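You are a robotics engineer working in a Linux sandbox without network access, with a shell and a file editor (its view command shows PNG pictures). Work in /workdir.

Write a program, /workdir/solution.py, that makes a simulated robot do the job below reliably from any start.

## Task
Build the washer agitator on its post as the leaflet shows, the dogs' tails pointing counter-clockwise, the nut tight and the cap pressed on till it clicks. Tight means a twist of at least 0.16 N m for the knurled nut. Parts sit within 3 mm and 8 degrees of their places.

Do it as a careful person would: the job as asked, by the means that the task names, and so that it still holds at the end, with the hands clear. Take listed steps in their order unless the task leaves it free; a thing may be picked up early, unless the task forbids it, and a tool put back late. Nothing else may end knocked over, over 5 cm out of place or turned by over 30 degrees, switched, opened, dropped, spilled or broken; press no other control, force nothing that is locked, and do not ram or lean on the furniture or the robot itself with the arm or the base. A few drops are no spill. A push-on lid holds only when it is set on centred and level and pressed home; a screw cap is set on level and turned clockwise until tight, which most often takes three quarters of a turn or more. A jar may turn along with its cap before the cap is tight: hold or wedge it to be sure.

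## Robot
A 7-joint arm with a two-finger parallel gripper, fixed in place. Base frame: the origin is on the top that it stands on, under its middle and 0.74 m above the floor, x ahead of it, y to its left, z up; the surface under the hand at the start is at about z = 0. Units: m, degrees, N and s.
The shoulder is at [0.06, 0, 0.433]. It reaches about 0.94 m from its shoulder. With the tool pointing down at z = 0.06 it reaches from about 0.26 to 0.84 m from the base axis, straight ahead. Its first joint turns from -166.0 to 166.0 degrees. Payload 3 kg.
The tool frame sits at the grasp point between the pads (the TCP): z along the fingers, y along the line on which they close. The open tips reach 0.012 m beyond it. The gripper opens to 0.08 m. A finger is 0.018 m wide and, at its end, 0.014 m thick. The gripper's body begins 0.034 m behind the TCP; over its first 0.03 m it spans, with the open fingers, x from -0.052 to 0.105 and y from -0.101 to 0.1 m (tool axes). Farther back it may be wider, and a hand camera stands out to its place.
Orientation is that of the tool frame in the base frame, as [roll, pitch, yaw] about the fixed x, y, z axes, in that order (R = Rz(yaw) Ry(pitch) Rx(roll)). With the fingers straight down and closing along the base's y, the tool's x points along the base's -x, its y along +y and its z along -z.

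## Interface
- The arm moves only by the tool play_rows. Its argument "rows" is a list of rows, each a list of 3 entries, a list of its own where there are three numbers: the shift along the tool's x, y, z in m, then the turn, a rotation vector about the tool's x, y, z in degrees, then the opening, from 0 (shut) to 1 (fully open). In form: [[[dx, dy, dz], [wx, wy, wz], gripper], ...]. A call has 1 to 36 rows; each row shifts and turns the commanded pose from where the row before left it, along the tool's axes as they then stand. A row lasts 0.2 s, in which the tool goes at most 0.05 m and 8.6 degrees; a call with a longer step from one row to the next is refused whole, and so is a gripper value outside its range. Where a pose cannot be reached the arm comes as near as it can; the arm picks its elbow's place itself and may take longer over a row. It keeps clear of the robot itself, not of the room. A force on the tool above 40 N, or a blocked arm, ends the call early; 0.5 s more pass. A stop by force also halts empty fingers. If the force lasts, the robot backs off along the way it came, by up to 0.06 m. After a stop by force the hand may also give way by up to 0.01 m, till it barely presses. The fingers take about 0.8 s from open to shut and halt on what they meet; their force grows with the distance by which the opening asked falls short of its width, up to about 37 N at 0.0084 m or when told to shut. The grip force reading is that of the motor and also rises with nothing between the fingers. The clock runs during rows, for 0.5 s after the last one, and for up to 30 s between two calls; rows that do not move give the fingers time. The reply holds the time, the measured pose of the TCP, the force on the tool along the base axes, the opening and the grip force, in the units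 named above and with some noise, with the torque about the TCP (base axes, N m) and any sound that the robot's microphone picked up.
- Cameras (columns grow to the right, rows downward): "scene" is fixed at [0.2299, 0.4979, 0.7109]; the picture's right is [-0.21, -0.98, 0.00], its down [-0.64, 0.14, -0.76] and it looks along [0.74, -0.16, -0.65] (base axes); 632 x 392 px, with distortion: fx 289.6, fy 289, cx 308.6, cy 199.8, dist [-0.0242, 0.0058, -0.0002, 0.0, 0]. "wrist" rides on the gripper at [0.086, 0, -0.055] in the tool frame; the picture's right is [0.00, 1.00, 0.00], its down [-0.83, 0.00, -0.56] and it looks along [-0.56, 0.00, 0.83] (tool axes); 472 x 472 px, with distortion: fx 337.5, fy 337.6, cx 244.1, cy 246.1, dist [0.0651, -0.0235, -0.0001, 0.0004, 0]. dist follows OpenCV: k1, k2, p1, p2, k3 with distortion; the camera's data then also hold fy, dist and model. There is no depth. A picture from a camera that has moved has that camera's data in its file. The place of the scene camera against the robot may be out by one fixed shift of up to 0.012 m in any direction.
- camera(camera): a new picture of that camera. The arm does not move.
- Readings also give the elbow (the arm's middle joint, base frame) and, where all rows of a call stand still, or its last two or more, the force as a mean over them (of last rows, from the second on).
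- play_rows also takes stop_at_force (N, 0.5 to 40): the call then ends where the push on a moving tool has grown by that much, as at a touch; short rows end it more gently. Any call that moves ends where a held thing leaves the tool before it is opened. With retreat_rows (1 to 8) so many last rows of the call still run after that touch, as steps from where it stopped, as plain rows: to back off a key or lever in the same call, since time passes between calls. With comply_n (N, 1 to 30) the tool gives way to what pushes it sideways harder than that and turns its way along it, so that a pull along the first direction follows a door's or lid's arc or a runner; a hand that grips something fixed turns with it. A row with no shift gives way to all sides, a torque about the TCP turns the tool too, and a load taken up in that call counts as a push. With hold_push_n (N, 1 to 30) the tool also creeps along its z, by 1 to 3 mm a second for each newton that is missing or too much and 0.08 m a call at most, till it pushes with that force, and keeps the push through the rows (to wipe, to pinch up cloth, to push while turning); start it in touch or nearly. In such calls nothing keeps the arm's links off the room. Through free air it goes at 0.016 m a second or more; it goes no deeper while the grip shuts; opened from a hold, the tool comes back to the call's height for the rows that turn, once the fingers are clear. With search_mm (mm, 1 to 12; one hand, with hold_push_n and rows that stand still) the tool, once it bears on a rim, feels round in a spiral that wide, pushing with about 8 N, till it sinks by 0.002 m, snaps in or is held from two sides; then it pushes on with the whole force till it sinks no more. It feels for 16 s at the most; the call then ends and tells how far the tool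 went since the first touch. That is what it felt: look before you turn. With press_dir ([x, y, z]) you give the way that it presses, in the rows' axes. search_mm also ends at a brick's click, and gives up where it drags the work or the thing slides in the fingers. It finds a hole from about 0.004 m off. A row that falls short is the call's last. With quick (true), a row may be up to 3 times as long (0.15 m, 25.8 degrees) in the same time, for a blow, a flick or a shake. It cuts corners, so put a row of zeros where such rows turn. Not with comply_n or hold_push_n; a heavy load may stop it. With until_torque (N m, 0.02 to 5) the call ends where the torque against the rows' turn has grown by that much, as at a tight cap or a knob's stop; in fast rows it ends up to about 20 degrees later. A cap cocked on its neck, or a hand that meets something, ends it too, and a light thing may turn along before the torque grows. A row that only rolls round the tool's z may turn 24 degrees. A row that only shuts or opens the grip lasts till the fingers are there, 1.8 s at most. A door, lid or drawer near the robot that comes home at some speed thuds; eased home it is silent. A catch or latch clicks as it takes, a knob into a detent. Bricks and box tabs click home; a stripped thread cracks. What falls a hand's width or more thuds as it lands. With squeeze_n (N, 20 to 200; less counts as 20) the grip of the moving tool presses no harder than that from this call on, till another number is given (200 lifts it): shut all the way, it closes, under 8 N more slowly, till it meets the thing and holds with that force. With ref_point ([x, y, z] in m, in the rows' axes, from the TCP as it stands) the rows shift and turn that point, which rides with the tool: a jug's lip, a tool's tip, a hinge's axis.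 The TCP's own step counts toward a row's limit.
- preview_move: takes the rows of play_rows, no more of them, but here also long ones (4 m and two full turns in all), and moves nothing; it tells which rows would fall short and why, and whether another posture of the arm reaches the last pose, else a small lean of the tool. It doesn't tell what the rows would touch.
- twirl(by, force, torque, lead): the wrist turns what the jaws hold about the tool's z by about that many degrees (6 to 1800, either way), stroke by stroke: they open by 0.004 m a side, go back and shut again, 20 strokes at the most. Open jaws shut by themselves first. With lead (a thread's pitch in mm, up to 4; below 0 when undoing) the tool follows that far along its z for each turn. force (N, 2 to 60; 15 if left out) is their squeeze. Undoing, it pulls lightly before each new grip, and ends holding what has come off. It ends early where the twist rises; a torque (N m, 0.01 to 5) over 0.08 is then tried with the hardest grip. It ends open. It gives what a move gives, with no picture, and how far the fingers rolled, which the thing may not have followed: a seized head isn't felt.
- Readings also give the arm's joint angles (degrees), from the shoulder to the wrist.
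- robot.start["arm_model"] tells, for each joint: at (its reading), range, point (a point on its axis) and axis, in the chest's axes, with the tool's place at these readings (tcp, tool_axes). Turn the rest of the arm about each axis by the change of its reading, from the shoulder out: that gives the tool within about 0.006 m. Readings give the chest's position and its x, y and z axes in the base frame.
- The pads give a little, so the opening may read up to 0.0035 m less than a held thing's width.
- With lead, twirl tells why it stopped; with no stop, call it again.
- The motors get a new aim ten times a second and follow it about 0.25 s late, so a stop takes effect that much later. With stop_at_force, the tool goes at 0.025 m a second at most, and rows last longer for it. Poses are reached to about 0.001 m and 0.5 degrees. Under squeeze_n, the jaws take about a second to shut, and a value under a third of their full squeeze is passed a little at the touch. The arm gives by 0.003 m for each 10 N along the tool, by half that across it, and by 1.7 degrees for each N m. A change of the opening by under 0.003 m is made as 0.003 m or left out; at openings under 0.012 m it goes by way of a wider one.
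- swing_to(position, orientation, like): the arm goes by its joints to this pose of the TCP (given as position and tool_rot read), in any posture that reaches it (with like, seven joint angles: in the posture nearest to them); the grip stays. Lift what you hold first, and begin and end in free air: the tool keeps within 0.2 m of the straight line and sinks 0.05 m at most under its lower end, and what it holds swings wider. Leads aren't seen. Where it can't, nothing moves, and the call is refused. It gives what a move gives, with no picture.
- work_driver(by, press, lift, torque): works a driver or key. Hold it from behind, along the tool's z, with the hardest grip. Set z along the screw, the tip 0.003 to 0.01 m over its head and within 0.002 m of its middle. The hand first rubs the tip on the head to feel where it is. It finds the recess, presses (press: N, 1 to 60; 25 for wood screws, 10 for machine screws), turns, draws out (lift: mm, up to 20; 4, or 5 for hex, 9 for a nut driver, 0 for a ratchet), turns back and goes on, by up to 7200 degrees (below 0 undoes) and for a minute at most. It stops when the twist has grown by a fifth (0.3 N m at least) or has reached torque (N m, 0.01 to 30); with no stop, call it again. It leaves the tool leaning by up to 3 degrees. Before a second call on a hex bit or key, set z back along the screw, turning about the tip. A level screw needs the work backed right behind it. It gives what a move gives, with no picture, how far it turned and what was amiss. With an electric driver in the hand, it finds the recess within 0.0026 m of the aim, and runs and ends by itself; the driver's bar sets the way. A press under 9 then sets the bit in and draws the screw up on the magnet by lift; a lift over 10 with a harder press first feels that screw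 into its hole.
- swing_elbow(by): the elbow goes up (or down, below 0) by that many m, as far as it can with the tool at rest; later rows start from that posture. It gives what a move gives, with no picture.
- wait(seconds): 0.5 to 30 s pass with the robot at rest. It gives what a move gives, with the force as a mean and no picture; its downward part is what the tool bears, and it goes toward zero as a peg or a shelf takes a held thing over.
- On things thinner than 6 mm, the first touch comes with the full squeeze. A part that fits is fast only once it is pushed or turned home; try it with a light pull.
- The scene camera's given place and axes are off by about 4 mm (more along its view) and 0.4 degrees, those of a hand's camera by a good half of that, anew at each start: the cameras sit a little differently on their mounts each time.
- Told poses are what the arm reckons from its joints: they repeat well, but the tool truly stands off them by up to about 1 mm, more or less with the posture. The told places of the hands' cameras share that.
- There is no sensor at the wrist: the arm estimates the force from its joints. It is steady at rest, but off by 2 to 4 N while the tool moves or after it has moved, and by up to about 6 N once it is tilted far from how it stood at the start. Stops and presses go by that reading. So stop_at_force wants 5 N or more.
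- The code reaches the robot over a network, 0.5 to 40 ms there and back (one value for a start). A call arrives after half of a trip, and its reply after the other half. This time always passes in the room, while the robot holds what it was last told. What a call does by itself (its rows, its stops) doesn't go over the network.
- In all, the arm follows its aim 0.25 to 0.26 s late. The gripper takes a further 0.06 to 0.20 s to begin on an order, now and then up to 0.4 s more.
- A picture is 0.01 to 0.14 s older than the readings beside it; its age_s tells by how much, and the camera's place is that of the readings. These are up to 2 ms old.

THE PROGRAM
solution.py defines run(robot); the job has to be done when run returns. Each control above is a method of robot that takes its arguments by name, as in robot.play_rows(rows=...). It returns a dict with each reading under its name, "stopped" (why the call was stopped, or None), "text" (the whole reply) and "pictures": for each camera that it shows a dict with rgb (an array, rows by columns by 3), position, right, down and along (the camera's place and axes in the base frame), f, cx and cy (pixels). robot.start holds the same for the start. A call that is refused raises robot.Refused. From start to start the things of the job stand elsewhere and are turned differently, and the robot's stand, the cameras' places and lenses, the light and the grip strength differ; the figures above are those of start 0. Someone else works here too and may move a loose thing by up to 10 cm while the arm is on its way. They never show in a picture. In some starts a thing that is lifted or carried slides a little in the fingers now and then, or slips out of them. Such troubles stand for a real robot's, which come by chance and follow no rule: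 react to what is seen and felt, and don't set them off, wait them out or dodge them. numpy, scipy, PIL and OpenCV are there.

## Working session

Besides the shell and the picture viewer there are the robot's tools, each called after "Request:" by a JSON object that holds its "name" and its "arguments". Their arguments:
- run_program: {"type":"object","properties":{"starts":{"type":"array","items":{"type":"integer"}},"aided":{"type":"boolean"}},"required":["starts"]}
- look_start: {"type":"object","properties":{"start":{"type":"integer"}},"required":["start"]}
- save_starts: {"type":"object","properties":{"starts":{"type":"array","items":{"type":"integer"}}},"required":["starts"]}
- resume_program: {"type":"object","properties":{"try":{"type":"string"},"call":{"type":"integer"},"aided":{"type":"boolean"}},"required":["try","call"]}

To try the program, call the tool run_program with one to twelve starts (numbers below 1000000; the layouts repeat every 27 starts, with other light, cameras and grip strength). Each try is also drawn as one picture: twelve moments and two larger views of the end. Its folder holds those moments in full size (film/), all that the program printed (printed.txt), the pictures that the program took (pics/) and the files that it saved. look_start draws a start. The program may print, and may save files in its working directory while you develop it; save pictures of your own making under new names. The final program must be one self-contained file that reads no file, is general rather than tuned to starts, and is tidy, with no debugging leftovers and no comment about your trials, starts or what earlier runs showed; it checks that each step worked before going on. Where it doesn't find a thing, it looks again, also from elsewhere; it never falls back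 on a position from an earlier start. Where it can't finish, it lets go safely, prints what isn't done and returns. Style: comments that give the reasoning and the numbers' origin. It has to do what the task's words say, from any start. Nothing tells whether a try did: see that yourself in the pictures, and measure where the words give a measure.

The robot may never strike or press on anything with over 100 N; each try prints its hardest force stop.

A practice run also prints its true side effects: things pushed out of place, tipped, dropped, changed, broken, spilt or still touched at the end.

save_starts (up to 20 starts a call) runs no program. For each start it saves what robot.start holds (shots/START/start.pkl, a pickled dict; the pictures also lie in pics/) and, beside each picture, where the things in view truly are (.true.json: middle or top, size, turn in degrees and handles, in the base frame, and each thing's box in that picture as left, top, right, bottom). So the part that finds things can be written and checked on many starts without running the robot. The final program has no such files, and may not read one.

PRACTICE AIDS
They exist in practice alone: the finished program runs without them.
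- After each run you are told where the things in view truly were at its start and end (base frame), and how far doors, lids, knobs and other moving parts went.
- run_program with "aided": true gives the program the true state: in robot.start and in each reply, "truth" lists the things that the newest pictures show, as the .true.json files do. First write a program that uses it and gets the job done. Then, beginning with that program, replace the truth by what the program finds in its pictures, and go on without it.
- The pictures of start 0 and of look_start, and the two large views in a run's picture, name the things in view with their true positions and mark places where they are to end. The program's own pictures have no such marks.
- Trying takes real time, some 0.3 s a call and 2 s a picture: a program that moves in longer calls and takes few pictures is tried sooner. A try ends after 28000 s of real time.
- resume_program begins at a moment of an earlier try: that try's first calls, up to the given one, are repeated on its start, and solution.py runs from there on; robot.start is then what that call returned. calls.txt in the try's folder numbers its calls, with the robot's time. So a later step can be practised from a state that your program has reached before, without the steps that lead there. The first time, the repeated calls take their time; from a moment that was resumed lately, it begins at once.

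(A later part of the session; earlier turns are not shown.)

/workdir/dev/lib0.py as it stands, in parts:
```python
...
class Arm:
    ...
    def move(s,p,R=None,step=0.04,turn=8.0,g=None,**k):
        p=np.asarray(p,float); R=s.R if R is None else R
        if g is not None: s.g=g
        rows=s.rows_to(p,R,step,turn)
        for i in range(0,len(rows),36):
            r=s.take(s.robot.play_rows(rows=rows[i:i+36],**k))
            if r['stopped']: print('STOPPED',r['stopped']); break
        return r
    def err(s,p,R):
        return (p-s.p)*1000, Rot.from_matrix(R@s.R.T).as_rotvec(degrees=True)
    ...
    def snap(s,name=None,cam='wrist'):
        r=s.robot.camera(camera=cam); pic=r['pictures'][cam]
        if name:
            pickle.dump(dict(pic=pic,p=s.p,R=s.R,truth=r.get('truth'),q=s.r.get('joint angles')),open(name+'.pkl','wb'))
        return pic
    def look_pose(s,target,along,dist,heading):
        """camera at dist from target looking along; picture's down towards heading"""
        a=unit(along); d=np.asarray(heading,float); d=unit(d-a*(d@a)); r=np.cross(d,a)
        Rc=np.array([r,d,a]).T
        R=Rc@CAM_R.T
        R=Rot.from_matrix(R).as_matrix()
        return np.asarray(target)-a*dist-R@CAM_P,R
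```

View /workdir/tmp/m.png

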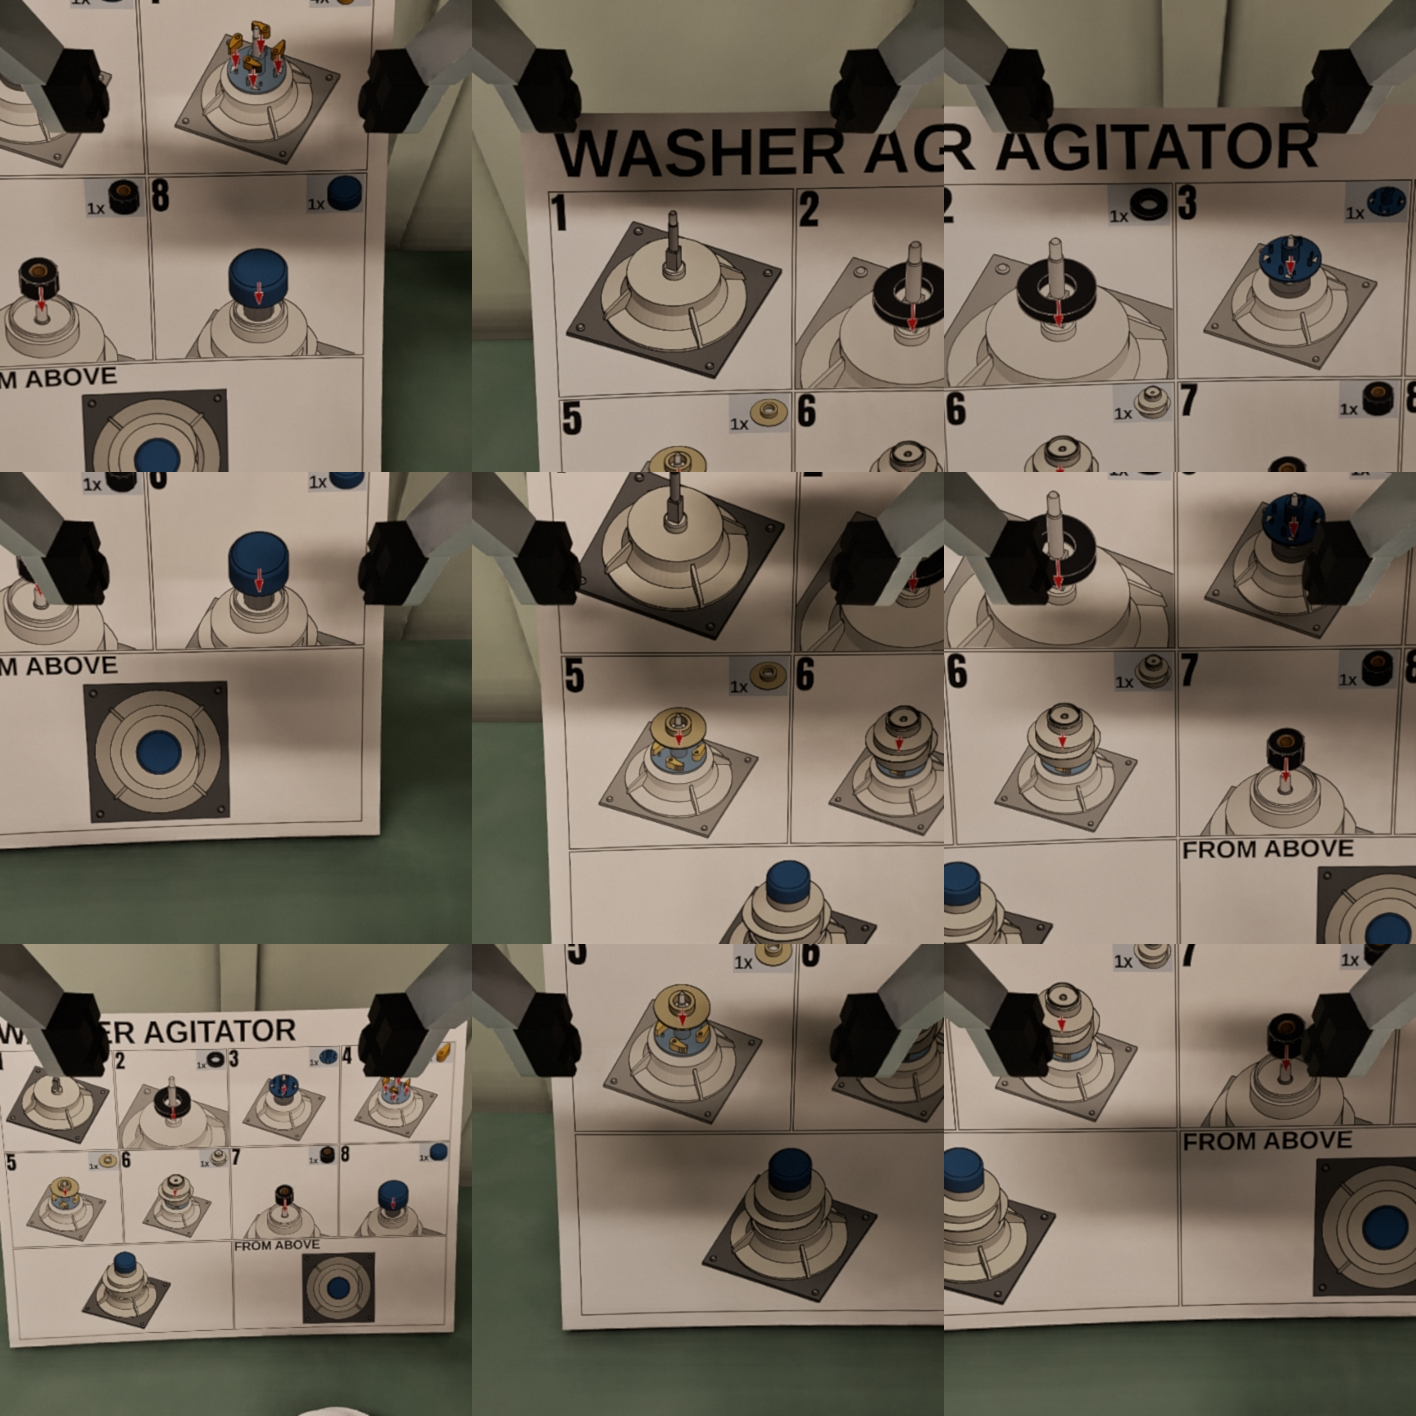

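View /workdir/tmp/m2.png

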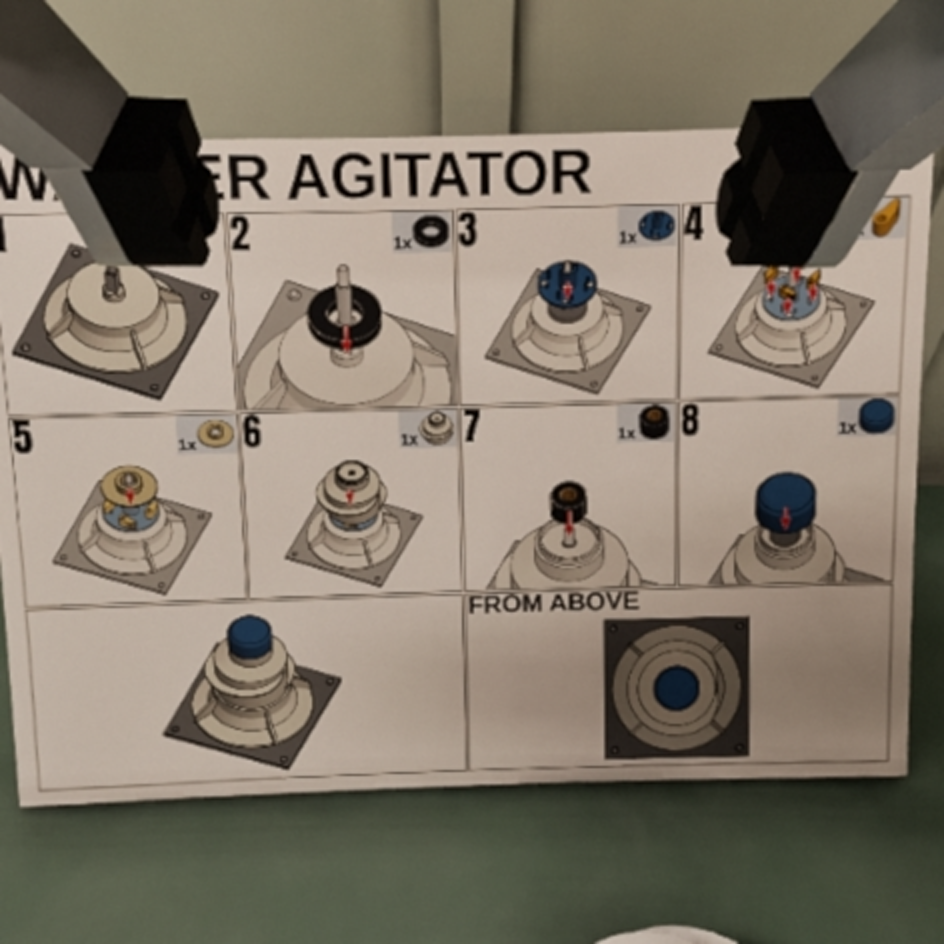

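```bash
cd /workdir; cat > dev/cv0.py <<'EOF'
import numpy as np, cv2, json, pickle, glob
def loadpic(png):
    d=json.load(open(png[:-4]+'.json'))
    for k in ('position','right','down','along','dist'): d[k]=np.array(d[k],float)
    d['rgb']=cv2.imread(png)[:,:,::-1].copy(); return d
def KD(p): return np.array([[p['f'],0,p['cx']],[0,p['fy'],p['cy']],[0,0,1]]),np.array(p['dist'],float)
def RC(p): return np.array([p['right'],p['down'],p['along']]).T
def rays(p,uv):
    K,D=KD(p); n=cv2.undistortPoints(np.asarray(uv,float).reshape(-1,1,2),K,D).reshape(-1,2)
    d=np.c_[n,np.ones(len(n))]@RC(p).T; return d/np.linalg.norm(d,axis=1)[:,None]
def onz(p,uv,z):
    d=rays(p,uv); return p['position']+d*((z-p['position'][2])/d[:,2])[:,None]
def proj(p,X):
    X=np.asarray(X,float); c=(X.reshape(-1,3)-p['position'])@RC(p); x=c[:,0]/c[:,2]; y=c[:,1]/c[:,2]
    k1,k2,p1,p2,k3=p['dist']; r2=x*x+y*y; s=1+k1*r2+k2*r2*r2+k3*r2**3
    u=x*s+2*p1*x*y+p2*(r2+2*x*x); v=y*s+p1*(r2+2*y*y)+2*p2*x*y
    return np.c_[p['f']*u+p['cx'],p['fy']*v+p['cy']].reshape(X.shape[:-1]+(2,))
def warp(p,c,ex,ey,half,res):
    n=int(round(half/res)); t=np.arange(-n,n+1)*res
    X=np.asarray(c,float)+t[None,:,None]*np.asarray(ex,float)+t[:,None,None]*np.asarray(ey,float)
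    uv=proj(p,X).astype(np.float32)
    return cv2.remap(p['rgb'],uv[...,0],uv[...,1],cv2.INTER_CUBIC)
def tri(ps,uvs):
    A=np.zeros((3,3));b=np.zeros(3)
    for p,uv in zip(ps,uvs):
        d=rays(p,[uv])[0]; M=np.eye(3)-np.outer(d,d); A+=M; b+=M@p['position']
    return np.linalg.solve(A,b)
def mont(ims,nc,out):
    h=max(i.shape[0] for i in ims); w=max(i.shape[1] for i in ims)
    nr=-(-len(ims)//nc); M=np.zeros((nr*h,nc*w,3),np.uint8)
    for k,i in enumerate(ims):
        if i.ndim==2: i=np.dstack([i]*3)
        M[k//nc*h:k//nc*h+i.shape[0],k%nc*w:k%nc*w+i.shape[1]]=i
    cv2.imwrite(out,M[:,:,::-1])
EOF
cd dev; python3 -c "
from cv0 import *
p=loadpic('../shots/4/pics/000_wrist.png'); c=onz(p,[(38,106),(194,108),(205,238),(55,241)],0.004); print(c,c.mean(0))
p=loadpic('../shots/1/pics/000_wrist.png'); c=onz(p,[(266,125),(412,124),(383,246),(262,246)],0.004); print(c,c.mean(0))
"; cd ..
cat > dev/e2.py <<'EOF'
def run(robot):
    a=Arm(robot)
    T={'ring':(0.61,0.17,0.005),'dog':(0.67,0.18,0.006),'keeper':(0.74,0.07,0.008)}
    things={t['name']:np.array(t['centre']) for t in robot.start['truth']['things']} if isinstance(robot.start['truth'],dict) else {t['name']:np.array(t['centre']) for t in robot.start['truth']}
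    print(things)
    def view(name,tgt,az,el,dist):
        # camera looks toward azimuth az, el degrees below horizontal
        h=np.array([np.cos(np.radians(az)),np.sin(np.radians(az)),0]); al=h*np.cos(np.radians(el))-np.array([0,0,1])*np.sin(np.radians(el))
        p,R=a.look_pose(tgt,al,dist,h+np.array([0,0,0.3]))
        hi=max(0.22,p[2])
        a.move([a.p[0],a.p[1],max(a.p[2],hi)]); a.move([p[0],p[1],hi],R); a.move(p,R); a.move(p,R); robot.wait(seconds=0.5)
        print(name,p,a.err(p,R)); a.snap(name)
    B=np.array([0.5375,0.026,0])
    for k,(az,el) in enumerate([(0,90),(0,56),(90,56),(-45,40),(45,30),(-90,56)]):
        view(f'post{k}',B+[0,0,0.10],az,el,0.19 if el>50 else 0.16)
    for n,key in (('cam','ratchet cam'),('keeper','dog keeper'),('ring','bearing ring'),('nut','knurled nut'),('cap','agitator cap'),('auger','spiral auger')):
        for k,(az,el) in enumerate([(0,90),(0,56),(-70,40)]):
            d={'auger':0.19,'cam':0.15,'cap':0.15}.get(n,0.135)
            view(f'{n}{k}',things[key],az,el,d)
    for k,(az,el) in enumerate([(0,90),(0,56),(-70,40)]):
        view(f'dog{k}',np.array([0.72,-0.05,0.006]),az,el,0.125)
EOF
cat dev/lib0.py dev/e2.py > solution.py
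```

```text
[[ 0.45247207 -0.0495184   0.004     ]
 [ 0.45250018  0.11814164  0.004     ]
 [ 0.62205025  0.11858397  0.004     ]
 [ 0.62688318 -0.0873294   0.004     ]] [0.53847642 0.02496945 0.004     ]
[[ 0.45598102 -0.05442437  0.004     ]
 [ 0.45672008  0.11052988  0.004     ]
 [ 0.62390809  0.11761372  0.004     ]
 [ 0.62375417 -0.05395424  0.004     ]] [0.54009084 0.02994125 0.004     ]
```

```bash
cd /workdir; sed -i 's/B=np.array(\[0.5375,0.026,0\])/B=np.array([0.540,0.031,0])/' dev/e2.py; cat dev/lib0.py dev/e2.py > solution.py
```

```text
(no output)
```

Request:
{"name": "run_program", "arguments": {"starts": [1], "aided": true}}

```text
start 1: the program ran to its end; ended at 180 s after 162 calls; force stops 0; side effects: none; picture: runs/005_start1/film.png
truly, at the start (base frame, m): bearing ring middle [0.779, 0.159, 0.005], turned 9.0 degrees; ratchet cam middle [0.505, 0.199, 0.017], turned -9.0 degrees; ratchet dog middle [0.887, 0.116, 0.006], turned 137.0 degrees; ratchet dog middle [0.728, 0.096, 0.006], turned -177.0 degrees; ratchet dog middle [0.831, 0.047, 0.006], turned 39.0 degrees; ratchet dog middle [0.725, -0.052, 0.006], turned -120.0 degrees; dog keeper middle [0.597, -0.145, 0.008], turned 66.0 degrees; spiral auger middle [0.378, 0.007, 0.041], turned -111.0 degrees; knurled nut middle [0.696, 0.0, 0.01], turned 126.0 degrees; agitator cap middle [0.38, 0.219, 0.016], turned -161.0 degrees; leaflet middle [0.565, -0.328, 0.133], turned -178.0 degrees
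truly, at the end (base frame, m): bearing ring middle [0.779, 0.159, 0.005], turned 9.0 degrees; ratchet cam middle [0.505, 0.199, 0.017], turned -9.0 degrees; ratchet dog middle [0.887, 0.116, 0.006], turned 137.0 degrees; ratchet dog middle [0.728, 0.096, 0.006], turned -177.0 degrees; ratchet dog middle [0.831, 0.047, 0.006], turned 39.0 degrees; ratchet dog middle [0.725, -0.052, 0.006], turned -120.0 degrees; dog keeper middle [0.597, -0.145, 0.008], turned 66.0 degrees; spiral auger middle [0.378, 0.007, 0.041], turned -111.0 degrees; knurled nut middle [0.696, 0.0, 0.01], turned 126.0 degrees; agitator cap middle [0.38, 0.219, 0.016], turned -161.0 degrees; leaflet middle [0.565, -0.328, 0.133], turned -178.0 degrees
([-0.1542,  0.0004,  0.3   ]))
post3 [0.5224 0.0486 0.1732] (array([-0.685 , -0.115 ,  0.1477]), array([-0.313 , -0.1759,  0.1732]))
post4 [0.5137 0.0047 0.1678] (array([ 0.1883, -0.0117,  1.0165]), array([ 0.0253,  0.102 , -0.0565]))
post5 [0.54   0.0515 0.2021] (array([-0.5   ,  0.4915, -0.3638]), array([-0.2458,  0.0004,  0.2   ]))
cam0 [0.5451 0.199  0.0731] (array([-0.1744,  0.    ,  0.3334]), array([ 0.1655,  0.1542, -0.1124]))
cam1 [0.5069 0.199  0.086 ] (array([-0.3238, -0.1   , -0.8253]), array([ 0.0999,  0.0544, -0.3004]))
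cam2 [0.4991 0.2152 0.0838] (array([0.3144, 0.1706, 0.0199]), array([-0.0761,  0.0747, -0.1271]))
keeper0 [ 0.6371 -0.145   0.0491] (array([ 0.7256, -0.1   ,  0.2334]), array([-0.1656,  0.0536, -0.2875]))
keeper1 [ 0.6073 -0.145   0.0645] (array([-0.2359, -0.4   , -0.8609]), array([-0.0003,  0.1542, -0.2   ]))
keeper2 [ 0.595  -0.1396  0.0652] (array([ 0.3444,  0.773 , -0.0219]), array([-0.076 ,  0.0748, -0.0271]))
ring0 [0.8191 0.159  0.0461] (array([  50.6256,   65.8   , -169.3666]), array([ 6.4181,  9.625 , 14.321 ]))
ring1 [0.7893 0.159  0.0615] (array([-0.3359, -0.6   ,  0.0391]), array([-0.2   ,  0.2542,  0.0004]))
ring2 [0.777  0.1644 0.0622] (array([-0.3556,  0.473 , -0.3219]), array([ 0.0233, -0.1965, -0.2458]))
nut0 [0.7361 0.     0.0511] (array([  3.4256,  -0.1   , -81.0666]), array([ 0.2493,  0.554 , -0.0677]))
nut1 [0.7063 0.     0.0665] (array([ 0.0641, -0.7   ,  0.2391]), array([-0.1   ,  0.0542,  0.0004]))
nut2 [0.694  0.0054 0.0672] (array([-0.1556,  1.173 , -0.0219]), array([-0.0431, -0.0157, -0.1   ]))
cap0 [0.4201 0.219  0.0721] (array([0.8256, 0.3   , 0.0334]), array([ 0.0001, -0.0458, -0.2   ]))
cap1 [0.3819 0.219  0.085 ] (array([-0.2238,  0.2   , -0.6253]), array([-0.0001, -0.0458,  0.2   ]))
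cap2 [0.3741 0.2352 0.0828] (array([ 0.2144,  0.0706, -0.6801]), array([-0.1043, -0.1402,  0.227 ]))
auger0 [0.4181 0.007  0.1371] (array([-0.7744, -0.2   , -0.0666]), array([ 0.1654,  0.0542, -0.1125]))
auger1 [0.3575 0.007  0.1431] (array([ 0.2085,  0.1   , -0.0638]), array([ 0.3001, -0.1456, -0.1017]))
auger2 [0.3616 0.052  0.1335] (array([-0.8657, -0.3355, -0.7686]), array([-0.325 , -0.1183,  0.    ]))
dog0 [ 0.7601 -0.05    0.0371] (array([  20.5256,   -3.2   , -149.7666]), array([1.4223, 2.3061, 3.126 ]))
dog1 [ 0.7359 -0.05    0.0542] (array([-0.5439, -0.4   , -0.3513]), array([ 0.0001, -0.1458, -0.1   ]))
dog2 [ 0.7207 -0.0518  0.0568] (array([-0.5356,  0.2745, -1.0498]), array([-0.2028,  0.1313,  0.046 ]))
```

```bash
cd /workdir/dev; ls ../runs/005_start1; python3 -c "
from cv0 import *
L=lambda n: pickle.load(open('../runs/005_start1/'+n+'.pkl','rb'))['pic']
mont([L(f'post{k}')['rgb'] for k in range(6)],3,'../tmp/m.png')
mont([cv2.resize(L(f'{n}{k}')['rgb'][126:366,124:364],None,fx=2,fy=2,interpolation=cv2.INTER_CUBIC) for n in ('cam','keeper','auger') for k in range(3)],3,'../tmp/m2.png')
mont([cv2.resize(L(f'{n}{k}')['rgb'][166:326,164:324],None,fx=3,fy=3,interpolation=cv2.INTER_CUBIC) for k in (1,2) for n in ('ring','nut','cap','dog') ],4,'../tmp/m3.png')
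"
```

```text
auger0.pkl
auger1.pkl
auger2.pkl
calls.txt
cam0.pkl
cam1.pkl
cam2.pkl
cap0.pkl
cap1.pkl
cap2.pkl
dog0.pkl
dog1.pkl
dog2.pkl
film
film.png
keeper0.pkl
keeper1.pkl
keeper2.pkl
nut0.pkl
nut1.pkl
nut2.pkl
pics
post0.pkl
post1.pkl
post2.pkl
post3.pkl
post4.pkl
post5.pkl
printed.txt
ring0.pkl
ring1.pkl
ring2.pkl
solution.py
```

View /workdir/tmp/m.png

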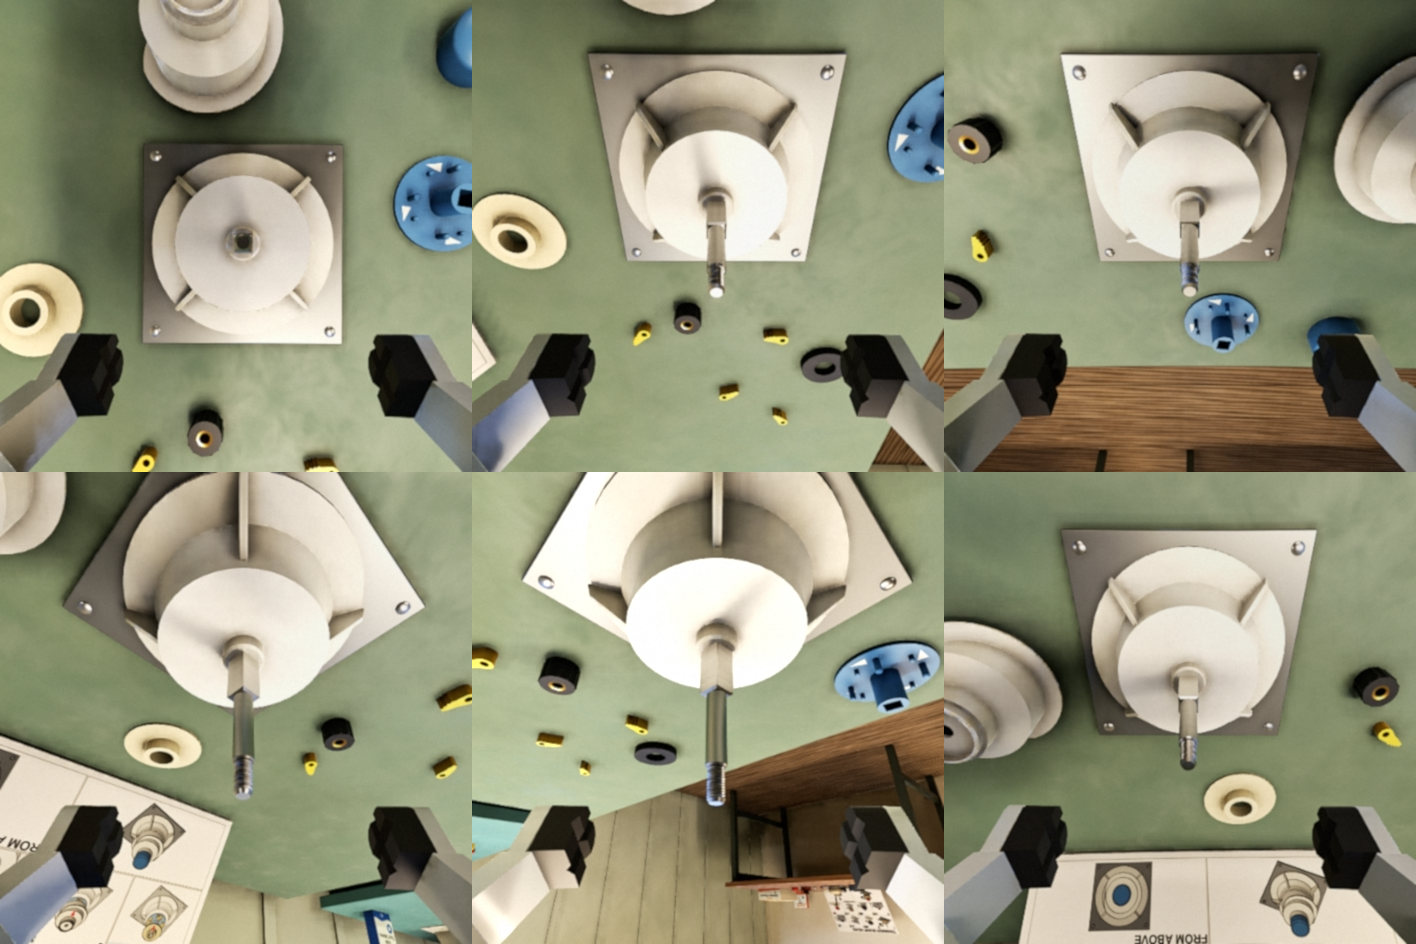

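View /workdir/tmp/m2.png

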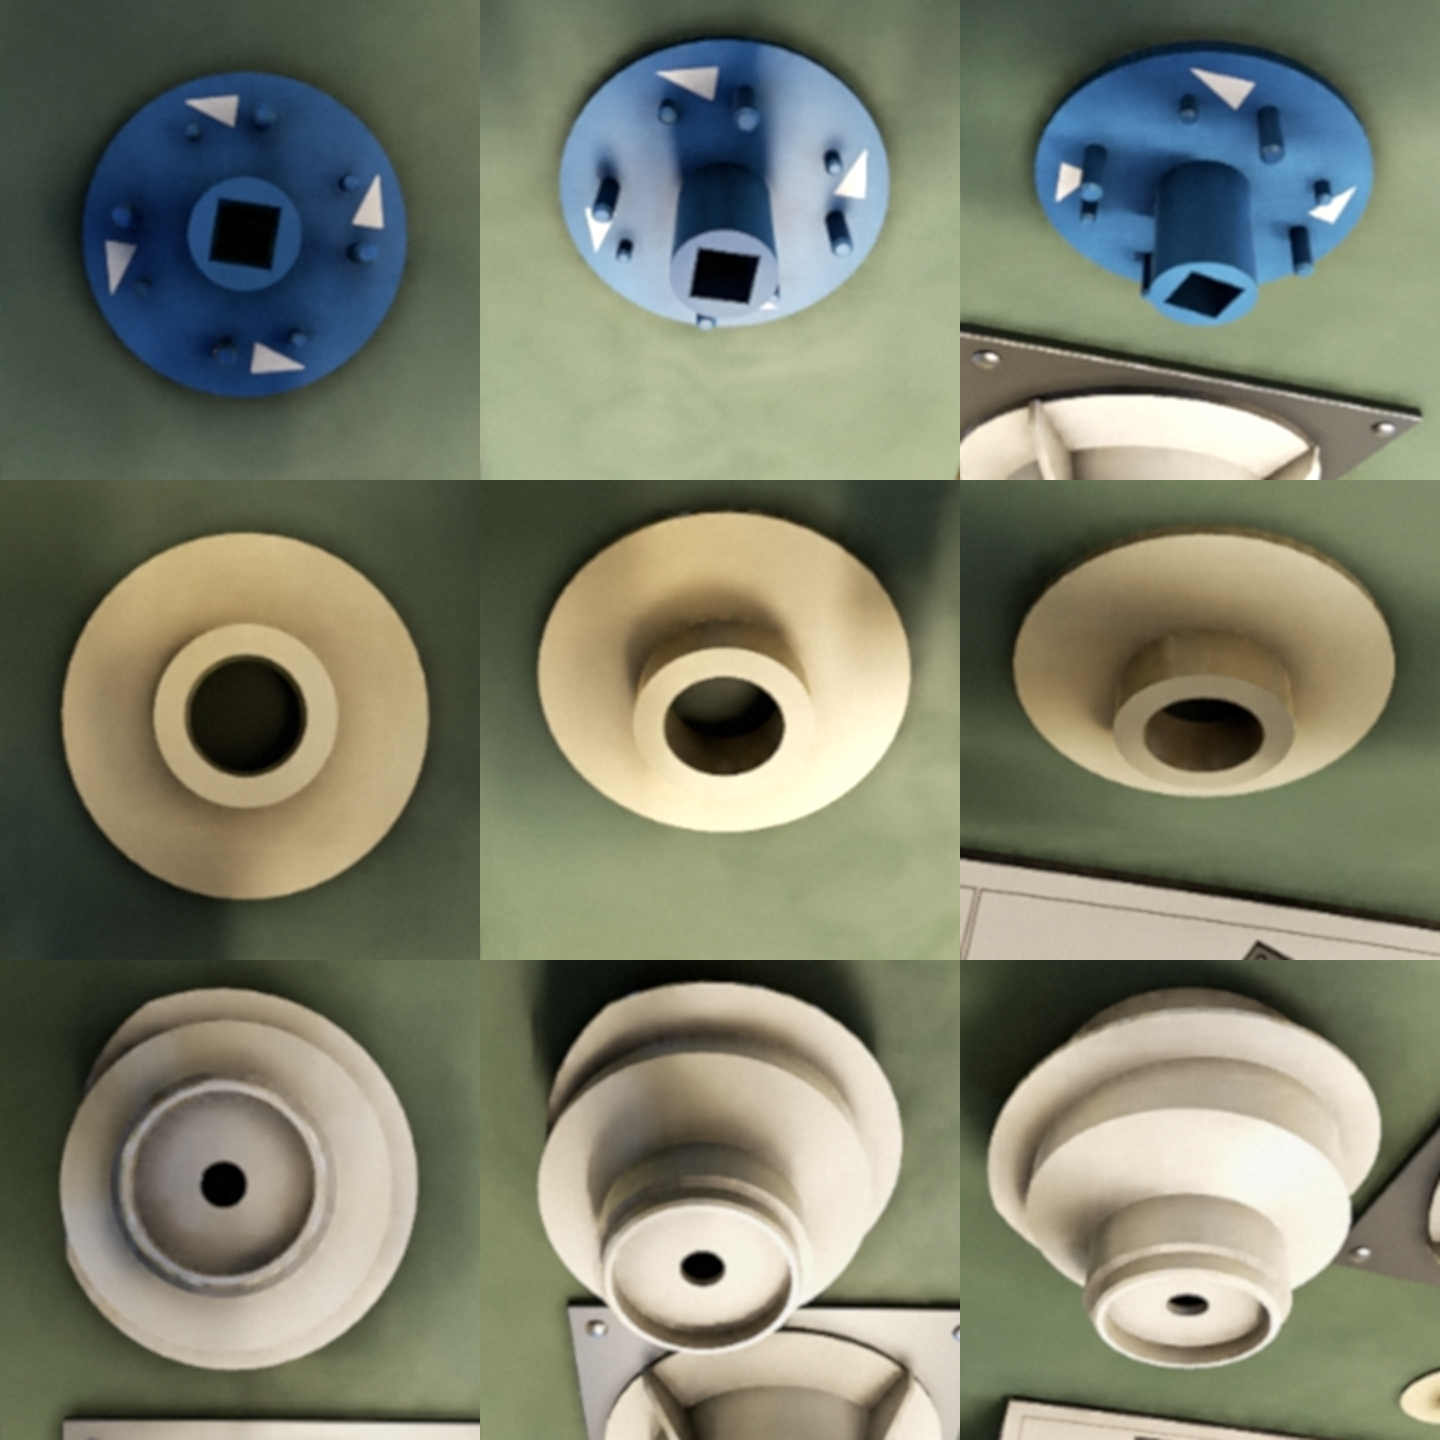

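View /workdir/tmp/m3.png

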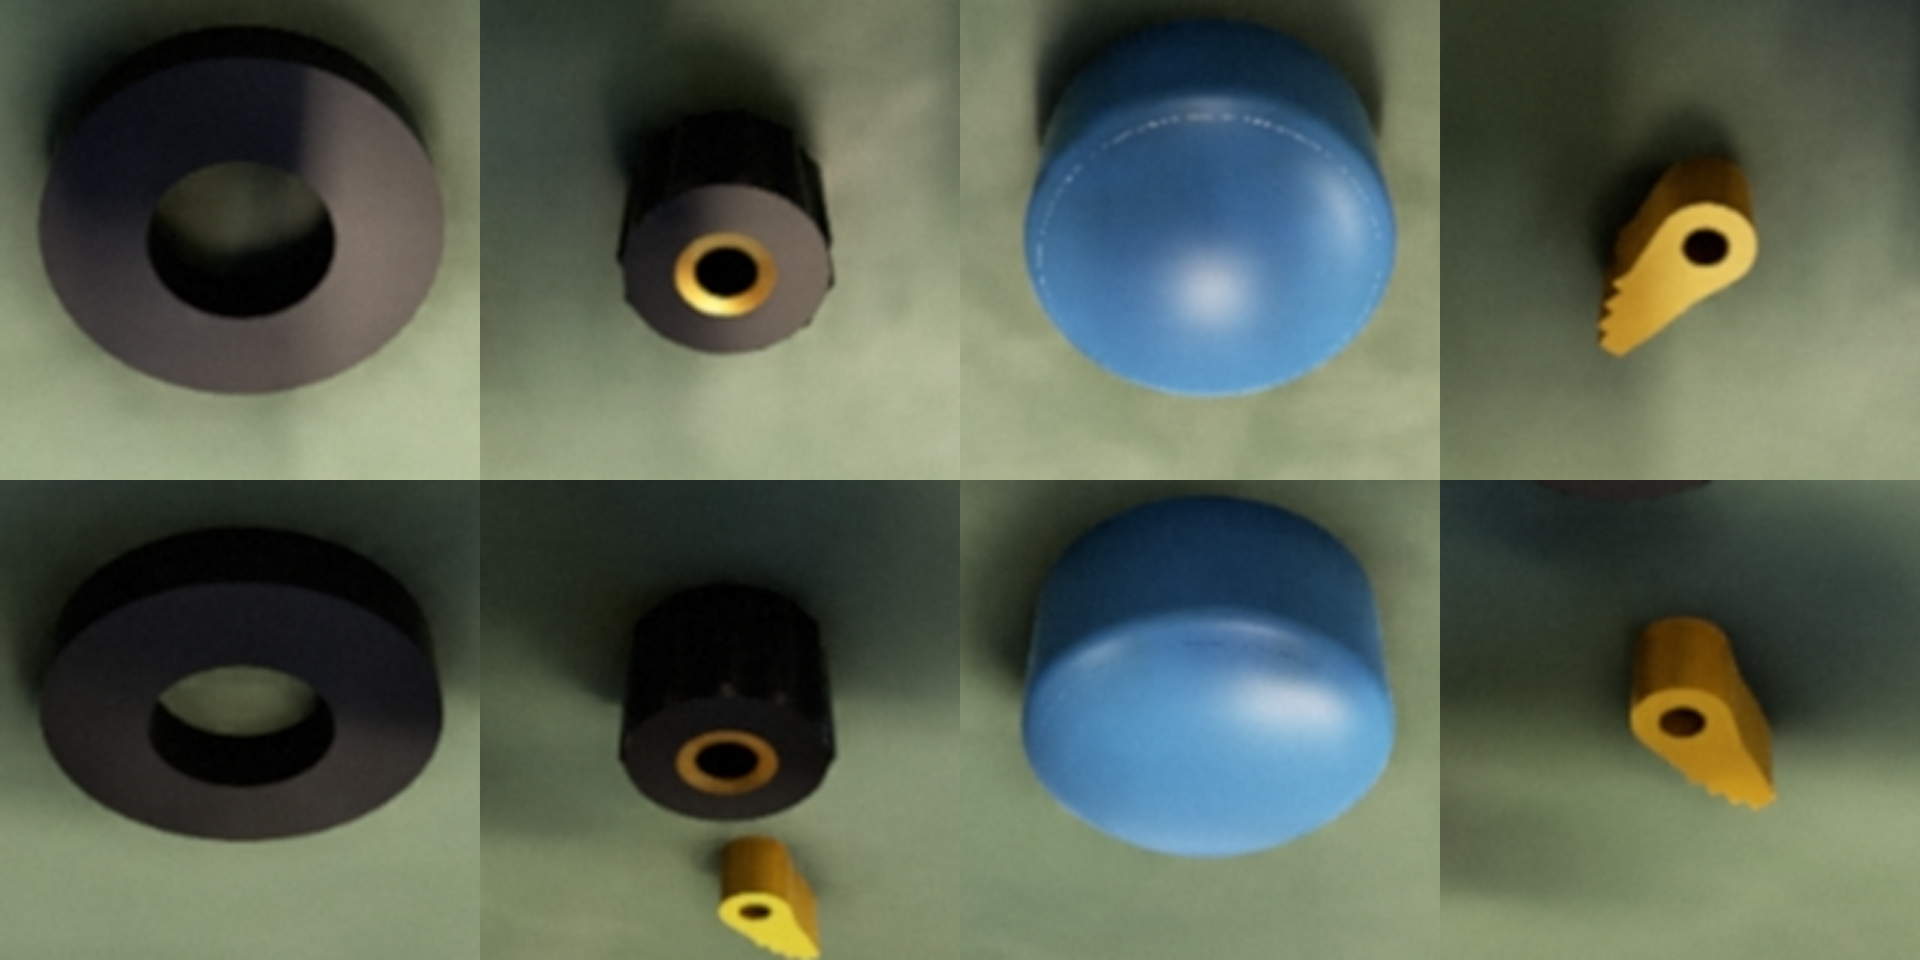

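```bash
cd /workdir/dev; cat >> cv0.py <<'EOF'
def grid(im,half,res,step=0.005,lab=0.01,off=(0,0)):
    im=im.copy(); n=int(round(half/res)); ov=im.copy()
    for k in range(-int(half/step),int(half/step)+1):
        i=int(round(n+k*step/res)); big=abs(k*step/lab-round(k*step/lab))<1e-6
        c=(255,0,0) if big else (0,255,255)
        cv2.line(ov,(i,0),(i,2*n),c,1); cv2.line(ov,(0,i),(2*n,i),c,1)
    im=cv2.addWeighted(im,0.72,ov,0.28,0)
    for k in range(-int(half/lab),int(half/lab)+1):
        i=int(round(n+k*lab/res))
        cv2.putText(im,f'{k*lab*1000+off[0]:.0f}',(i+1,12),0,0.4,(255,0,0),1); cv2.putText(im,f'{-k*lab*1000+off[1]:.0f}',(1,i-2),0,0.4,(255,0,0),1)
    return im
EOF
python3 -c "
from cv0 import *
L=lambda n: pickle.load(open('../runs/005_start1/'+n+'.pkl','rb'))['pic']
P=[L(f'post{k}') for k in range(6)]
t=tri([P[0],P[1],P[2],P[5]],[(243,242),(244.5,292),(246,291),(244,293)]); print(t)
ims=[]
for k in (3,4):
    p=P[k]; ex=p['right']*[1,1,0]; ex/=np.linalg.norm(ex)
    ims.append(grid(warp(p,[t[0],t[1],0.09],ex,[0,0,-1],0.06,0.00013),0.06,0.00013,off=(0,90)))
mont(ims,2,'../tmp/m.png')
print(tri([P[1],P[2],P[5]],[(117,53),(117,53),(118,58)]))
for k,c in ((0,[(143,142),(343,144),(342,344),(142,342)]),): print(onz(P[k],c,0.003))
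"
```

```text
[0.53970598 0.03001526 0.1394057 ]
[0.50497273 0.02017281 0.17380684]
[[ 0.45417818 -0.05299726  0.003     ]
 [ 0.45531834  0.11405118  0.003     ]
 [ 0.62271159  0.11372444  0.003     ]
 [ 0.62116663 -0.05372239  0.003     ]]
```

View /workdir/tmp/m.png

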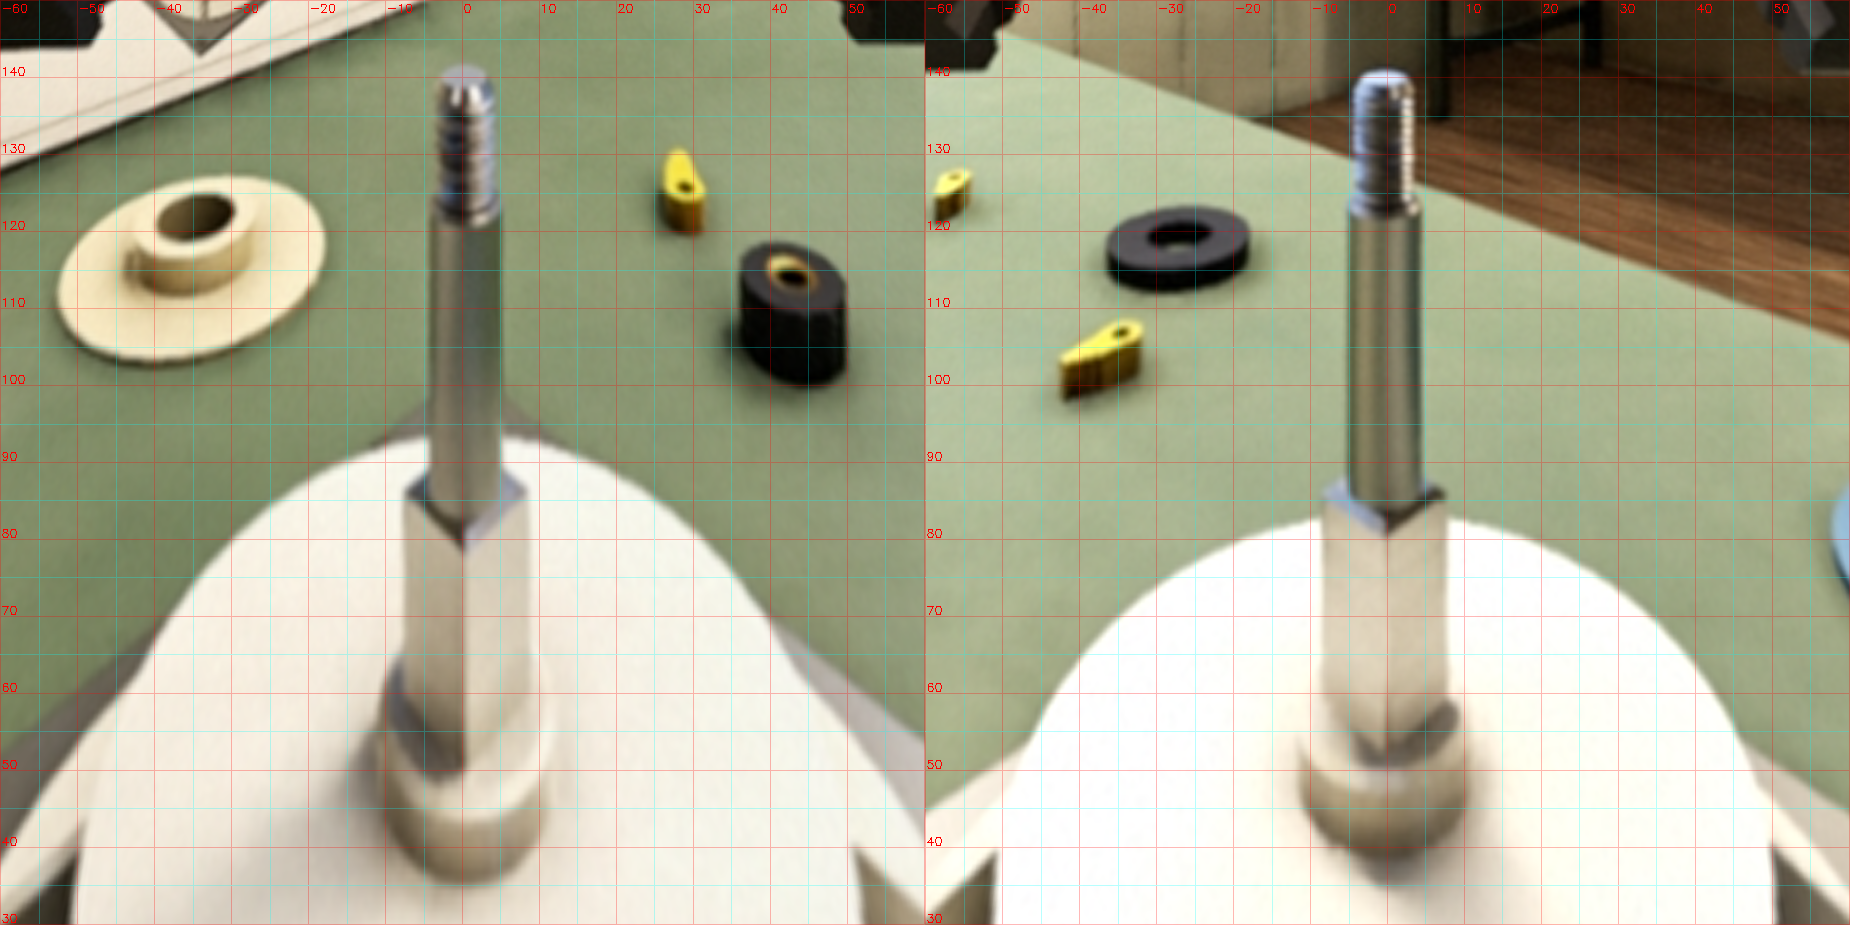

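```bash
cd /workdir/dev; python3 -c "
from cv0 import *
L=lambda n: pickle.load(open('../runs/005_start1/'+n+'.pkl','rb'))['pic']
P=[L(f'cam{k}') for k in range(3)]
def uv(k,x,y,row=0): return ((x-480*k+0.5)/2-0.5+124,(y-480*row+0.5)/2-0.5+126)
print('hub',tri(P,[uv(0,244,234),uv(1,724,275),uv(2,1205,294)]))
print('pin',tri(P[:2],[uv(0,363,252),uv(1,842,248)]),tri(P[:2],[uv(0,122,215),uv(1,603,211)]),tri(P[:2],[uv(0,264,117),uv(1,748,119)]))
print('stop',tri(P[:2],[uv(0,349,182),uv(1,835,169)]),tri(P[:2],[uv(0,193,131),uv(1,668,117)]))
print('arrow',tri(P[:2],[uv(0,380,174),uv(1,866,149)]),tri(P[:2],[uv(0,186,102),uv(1,657,73)]))
c=np.array([0.505,0.199]); a=np.radians(-9); ex=np.array([np.cos(a),np.sin(a),0]); ey=np.array([np.sin(a),-np.cos(a),0])
ims=[grid(warp(P[0],[*c,z],ex,ey,0.042,0.0001),0.042,0.0001) for z in (0.004,0.016)]
mont(ims,2,'../tmp/m.png')
P=[L(f'dog{k}') for k in (1,2)]
c=np.array([0.725,-0.052]); a=np.radians(-120); ex=np.array([np.cos(a),np.sin(a),0]); ey=np.array([np.sin(a),-np.cos(a),0])
ims=[grid(warp(p,[*c,0.012],ex,ey,0.018,0.00005),0.018,0.00005,0.001,0.005) for p in P]
mont(ims,2,'../tmp/m2.png')
"
```

```text
hub [0.50471703 0.19891423 0.03213721]
pin [0.50783669 0.2250696  0.01738389] [0.49973392 0.17194267 0.01545482] [0.47788963 0.20332304 0.01525071]
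stop [0.49189228 0.22301105 0.01001726] [0.48010065 0.18692059 0.0095103 ]
arrow [0.48960819 0.23075781 0.00484733] [0.47244532 0.1847424  0.0045574 ]
```

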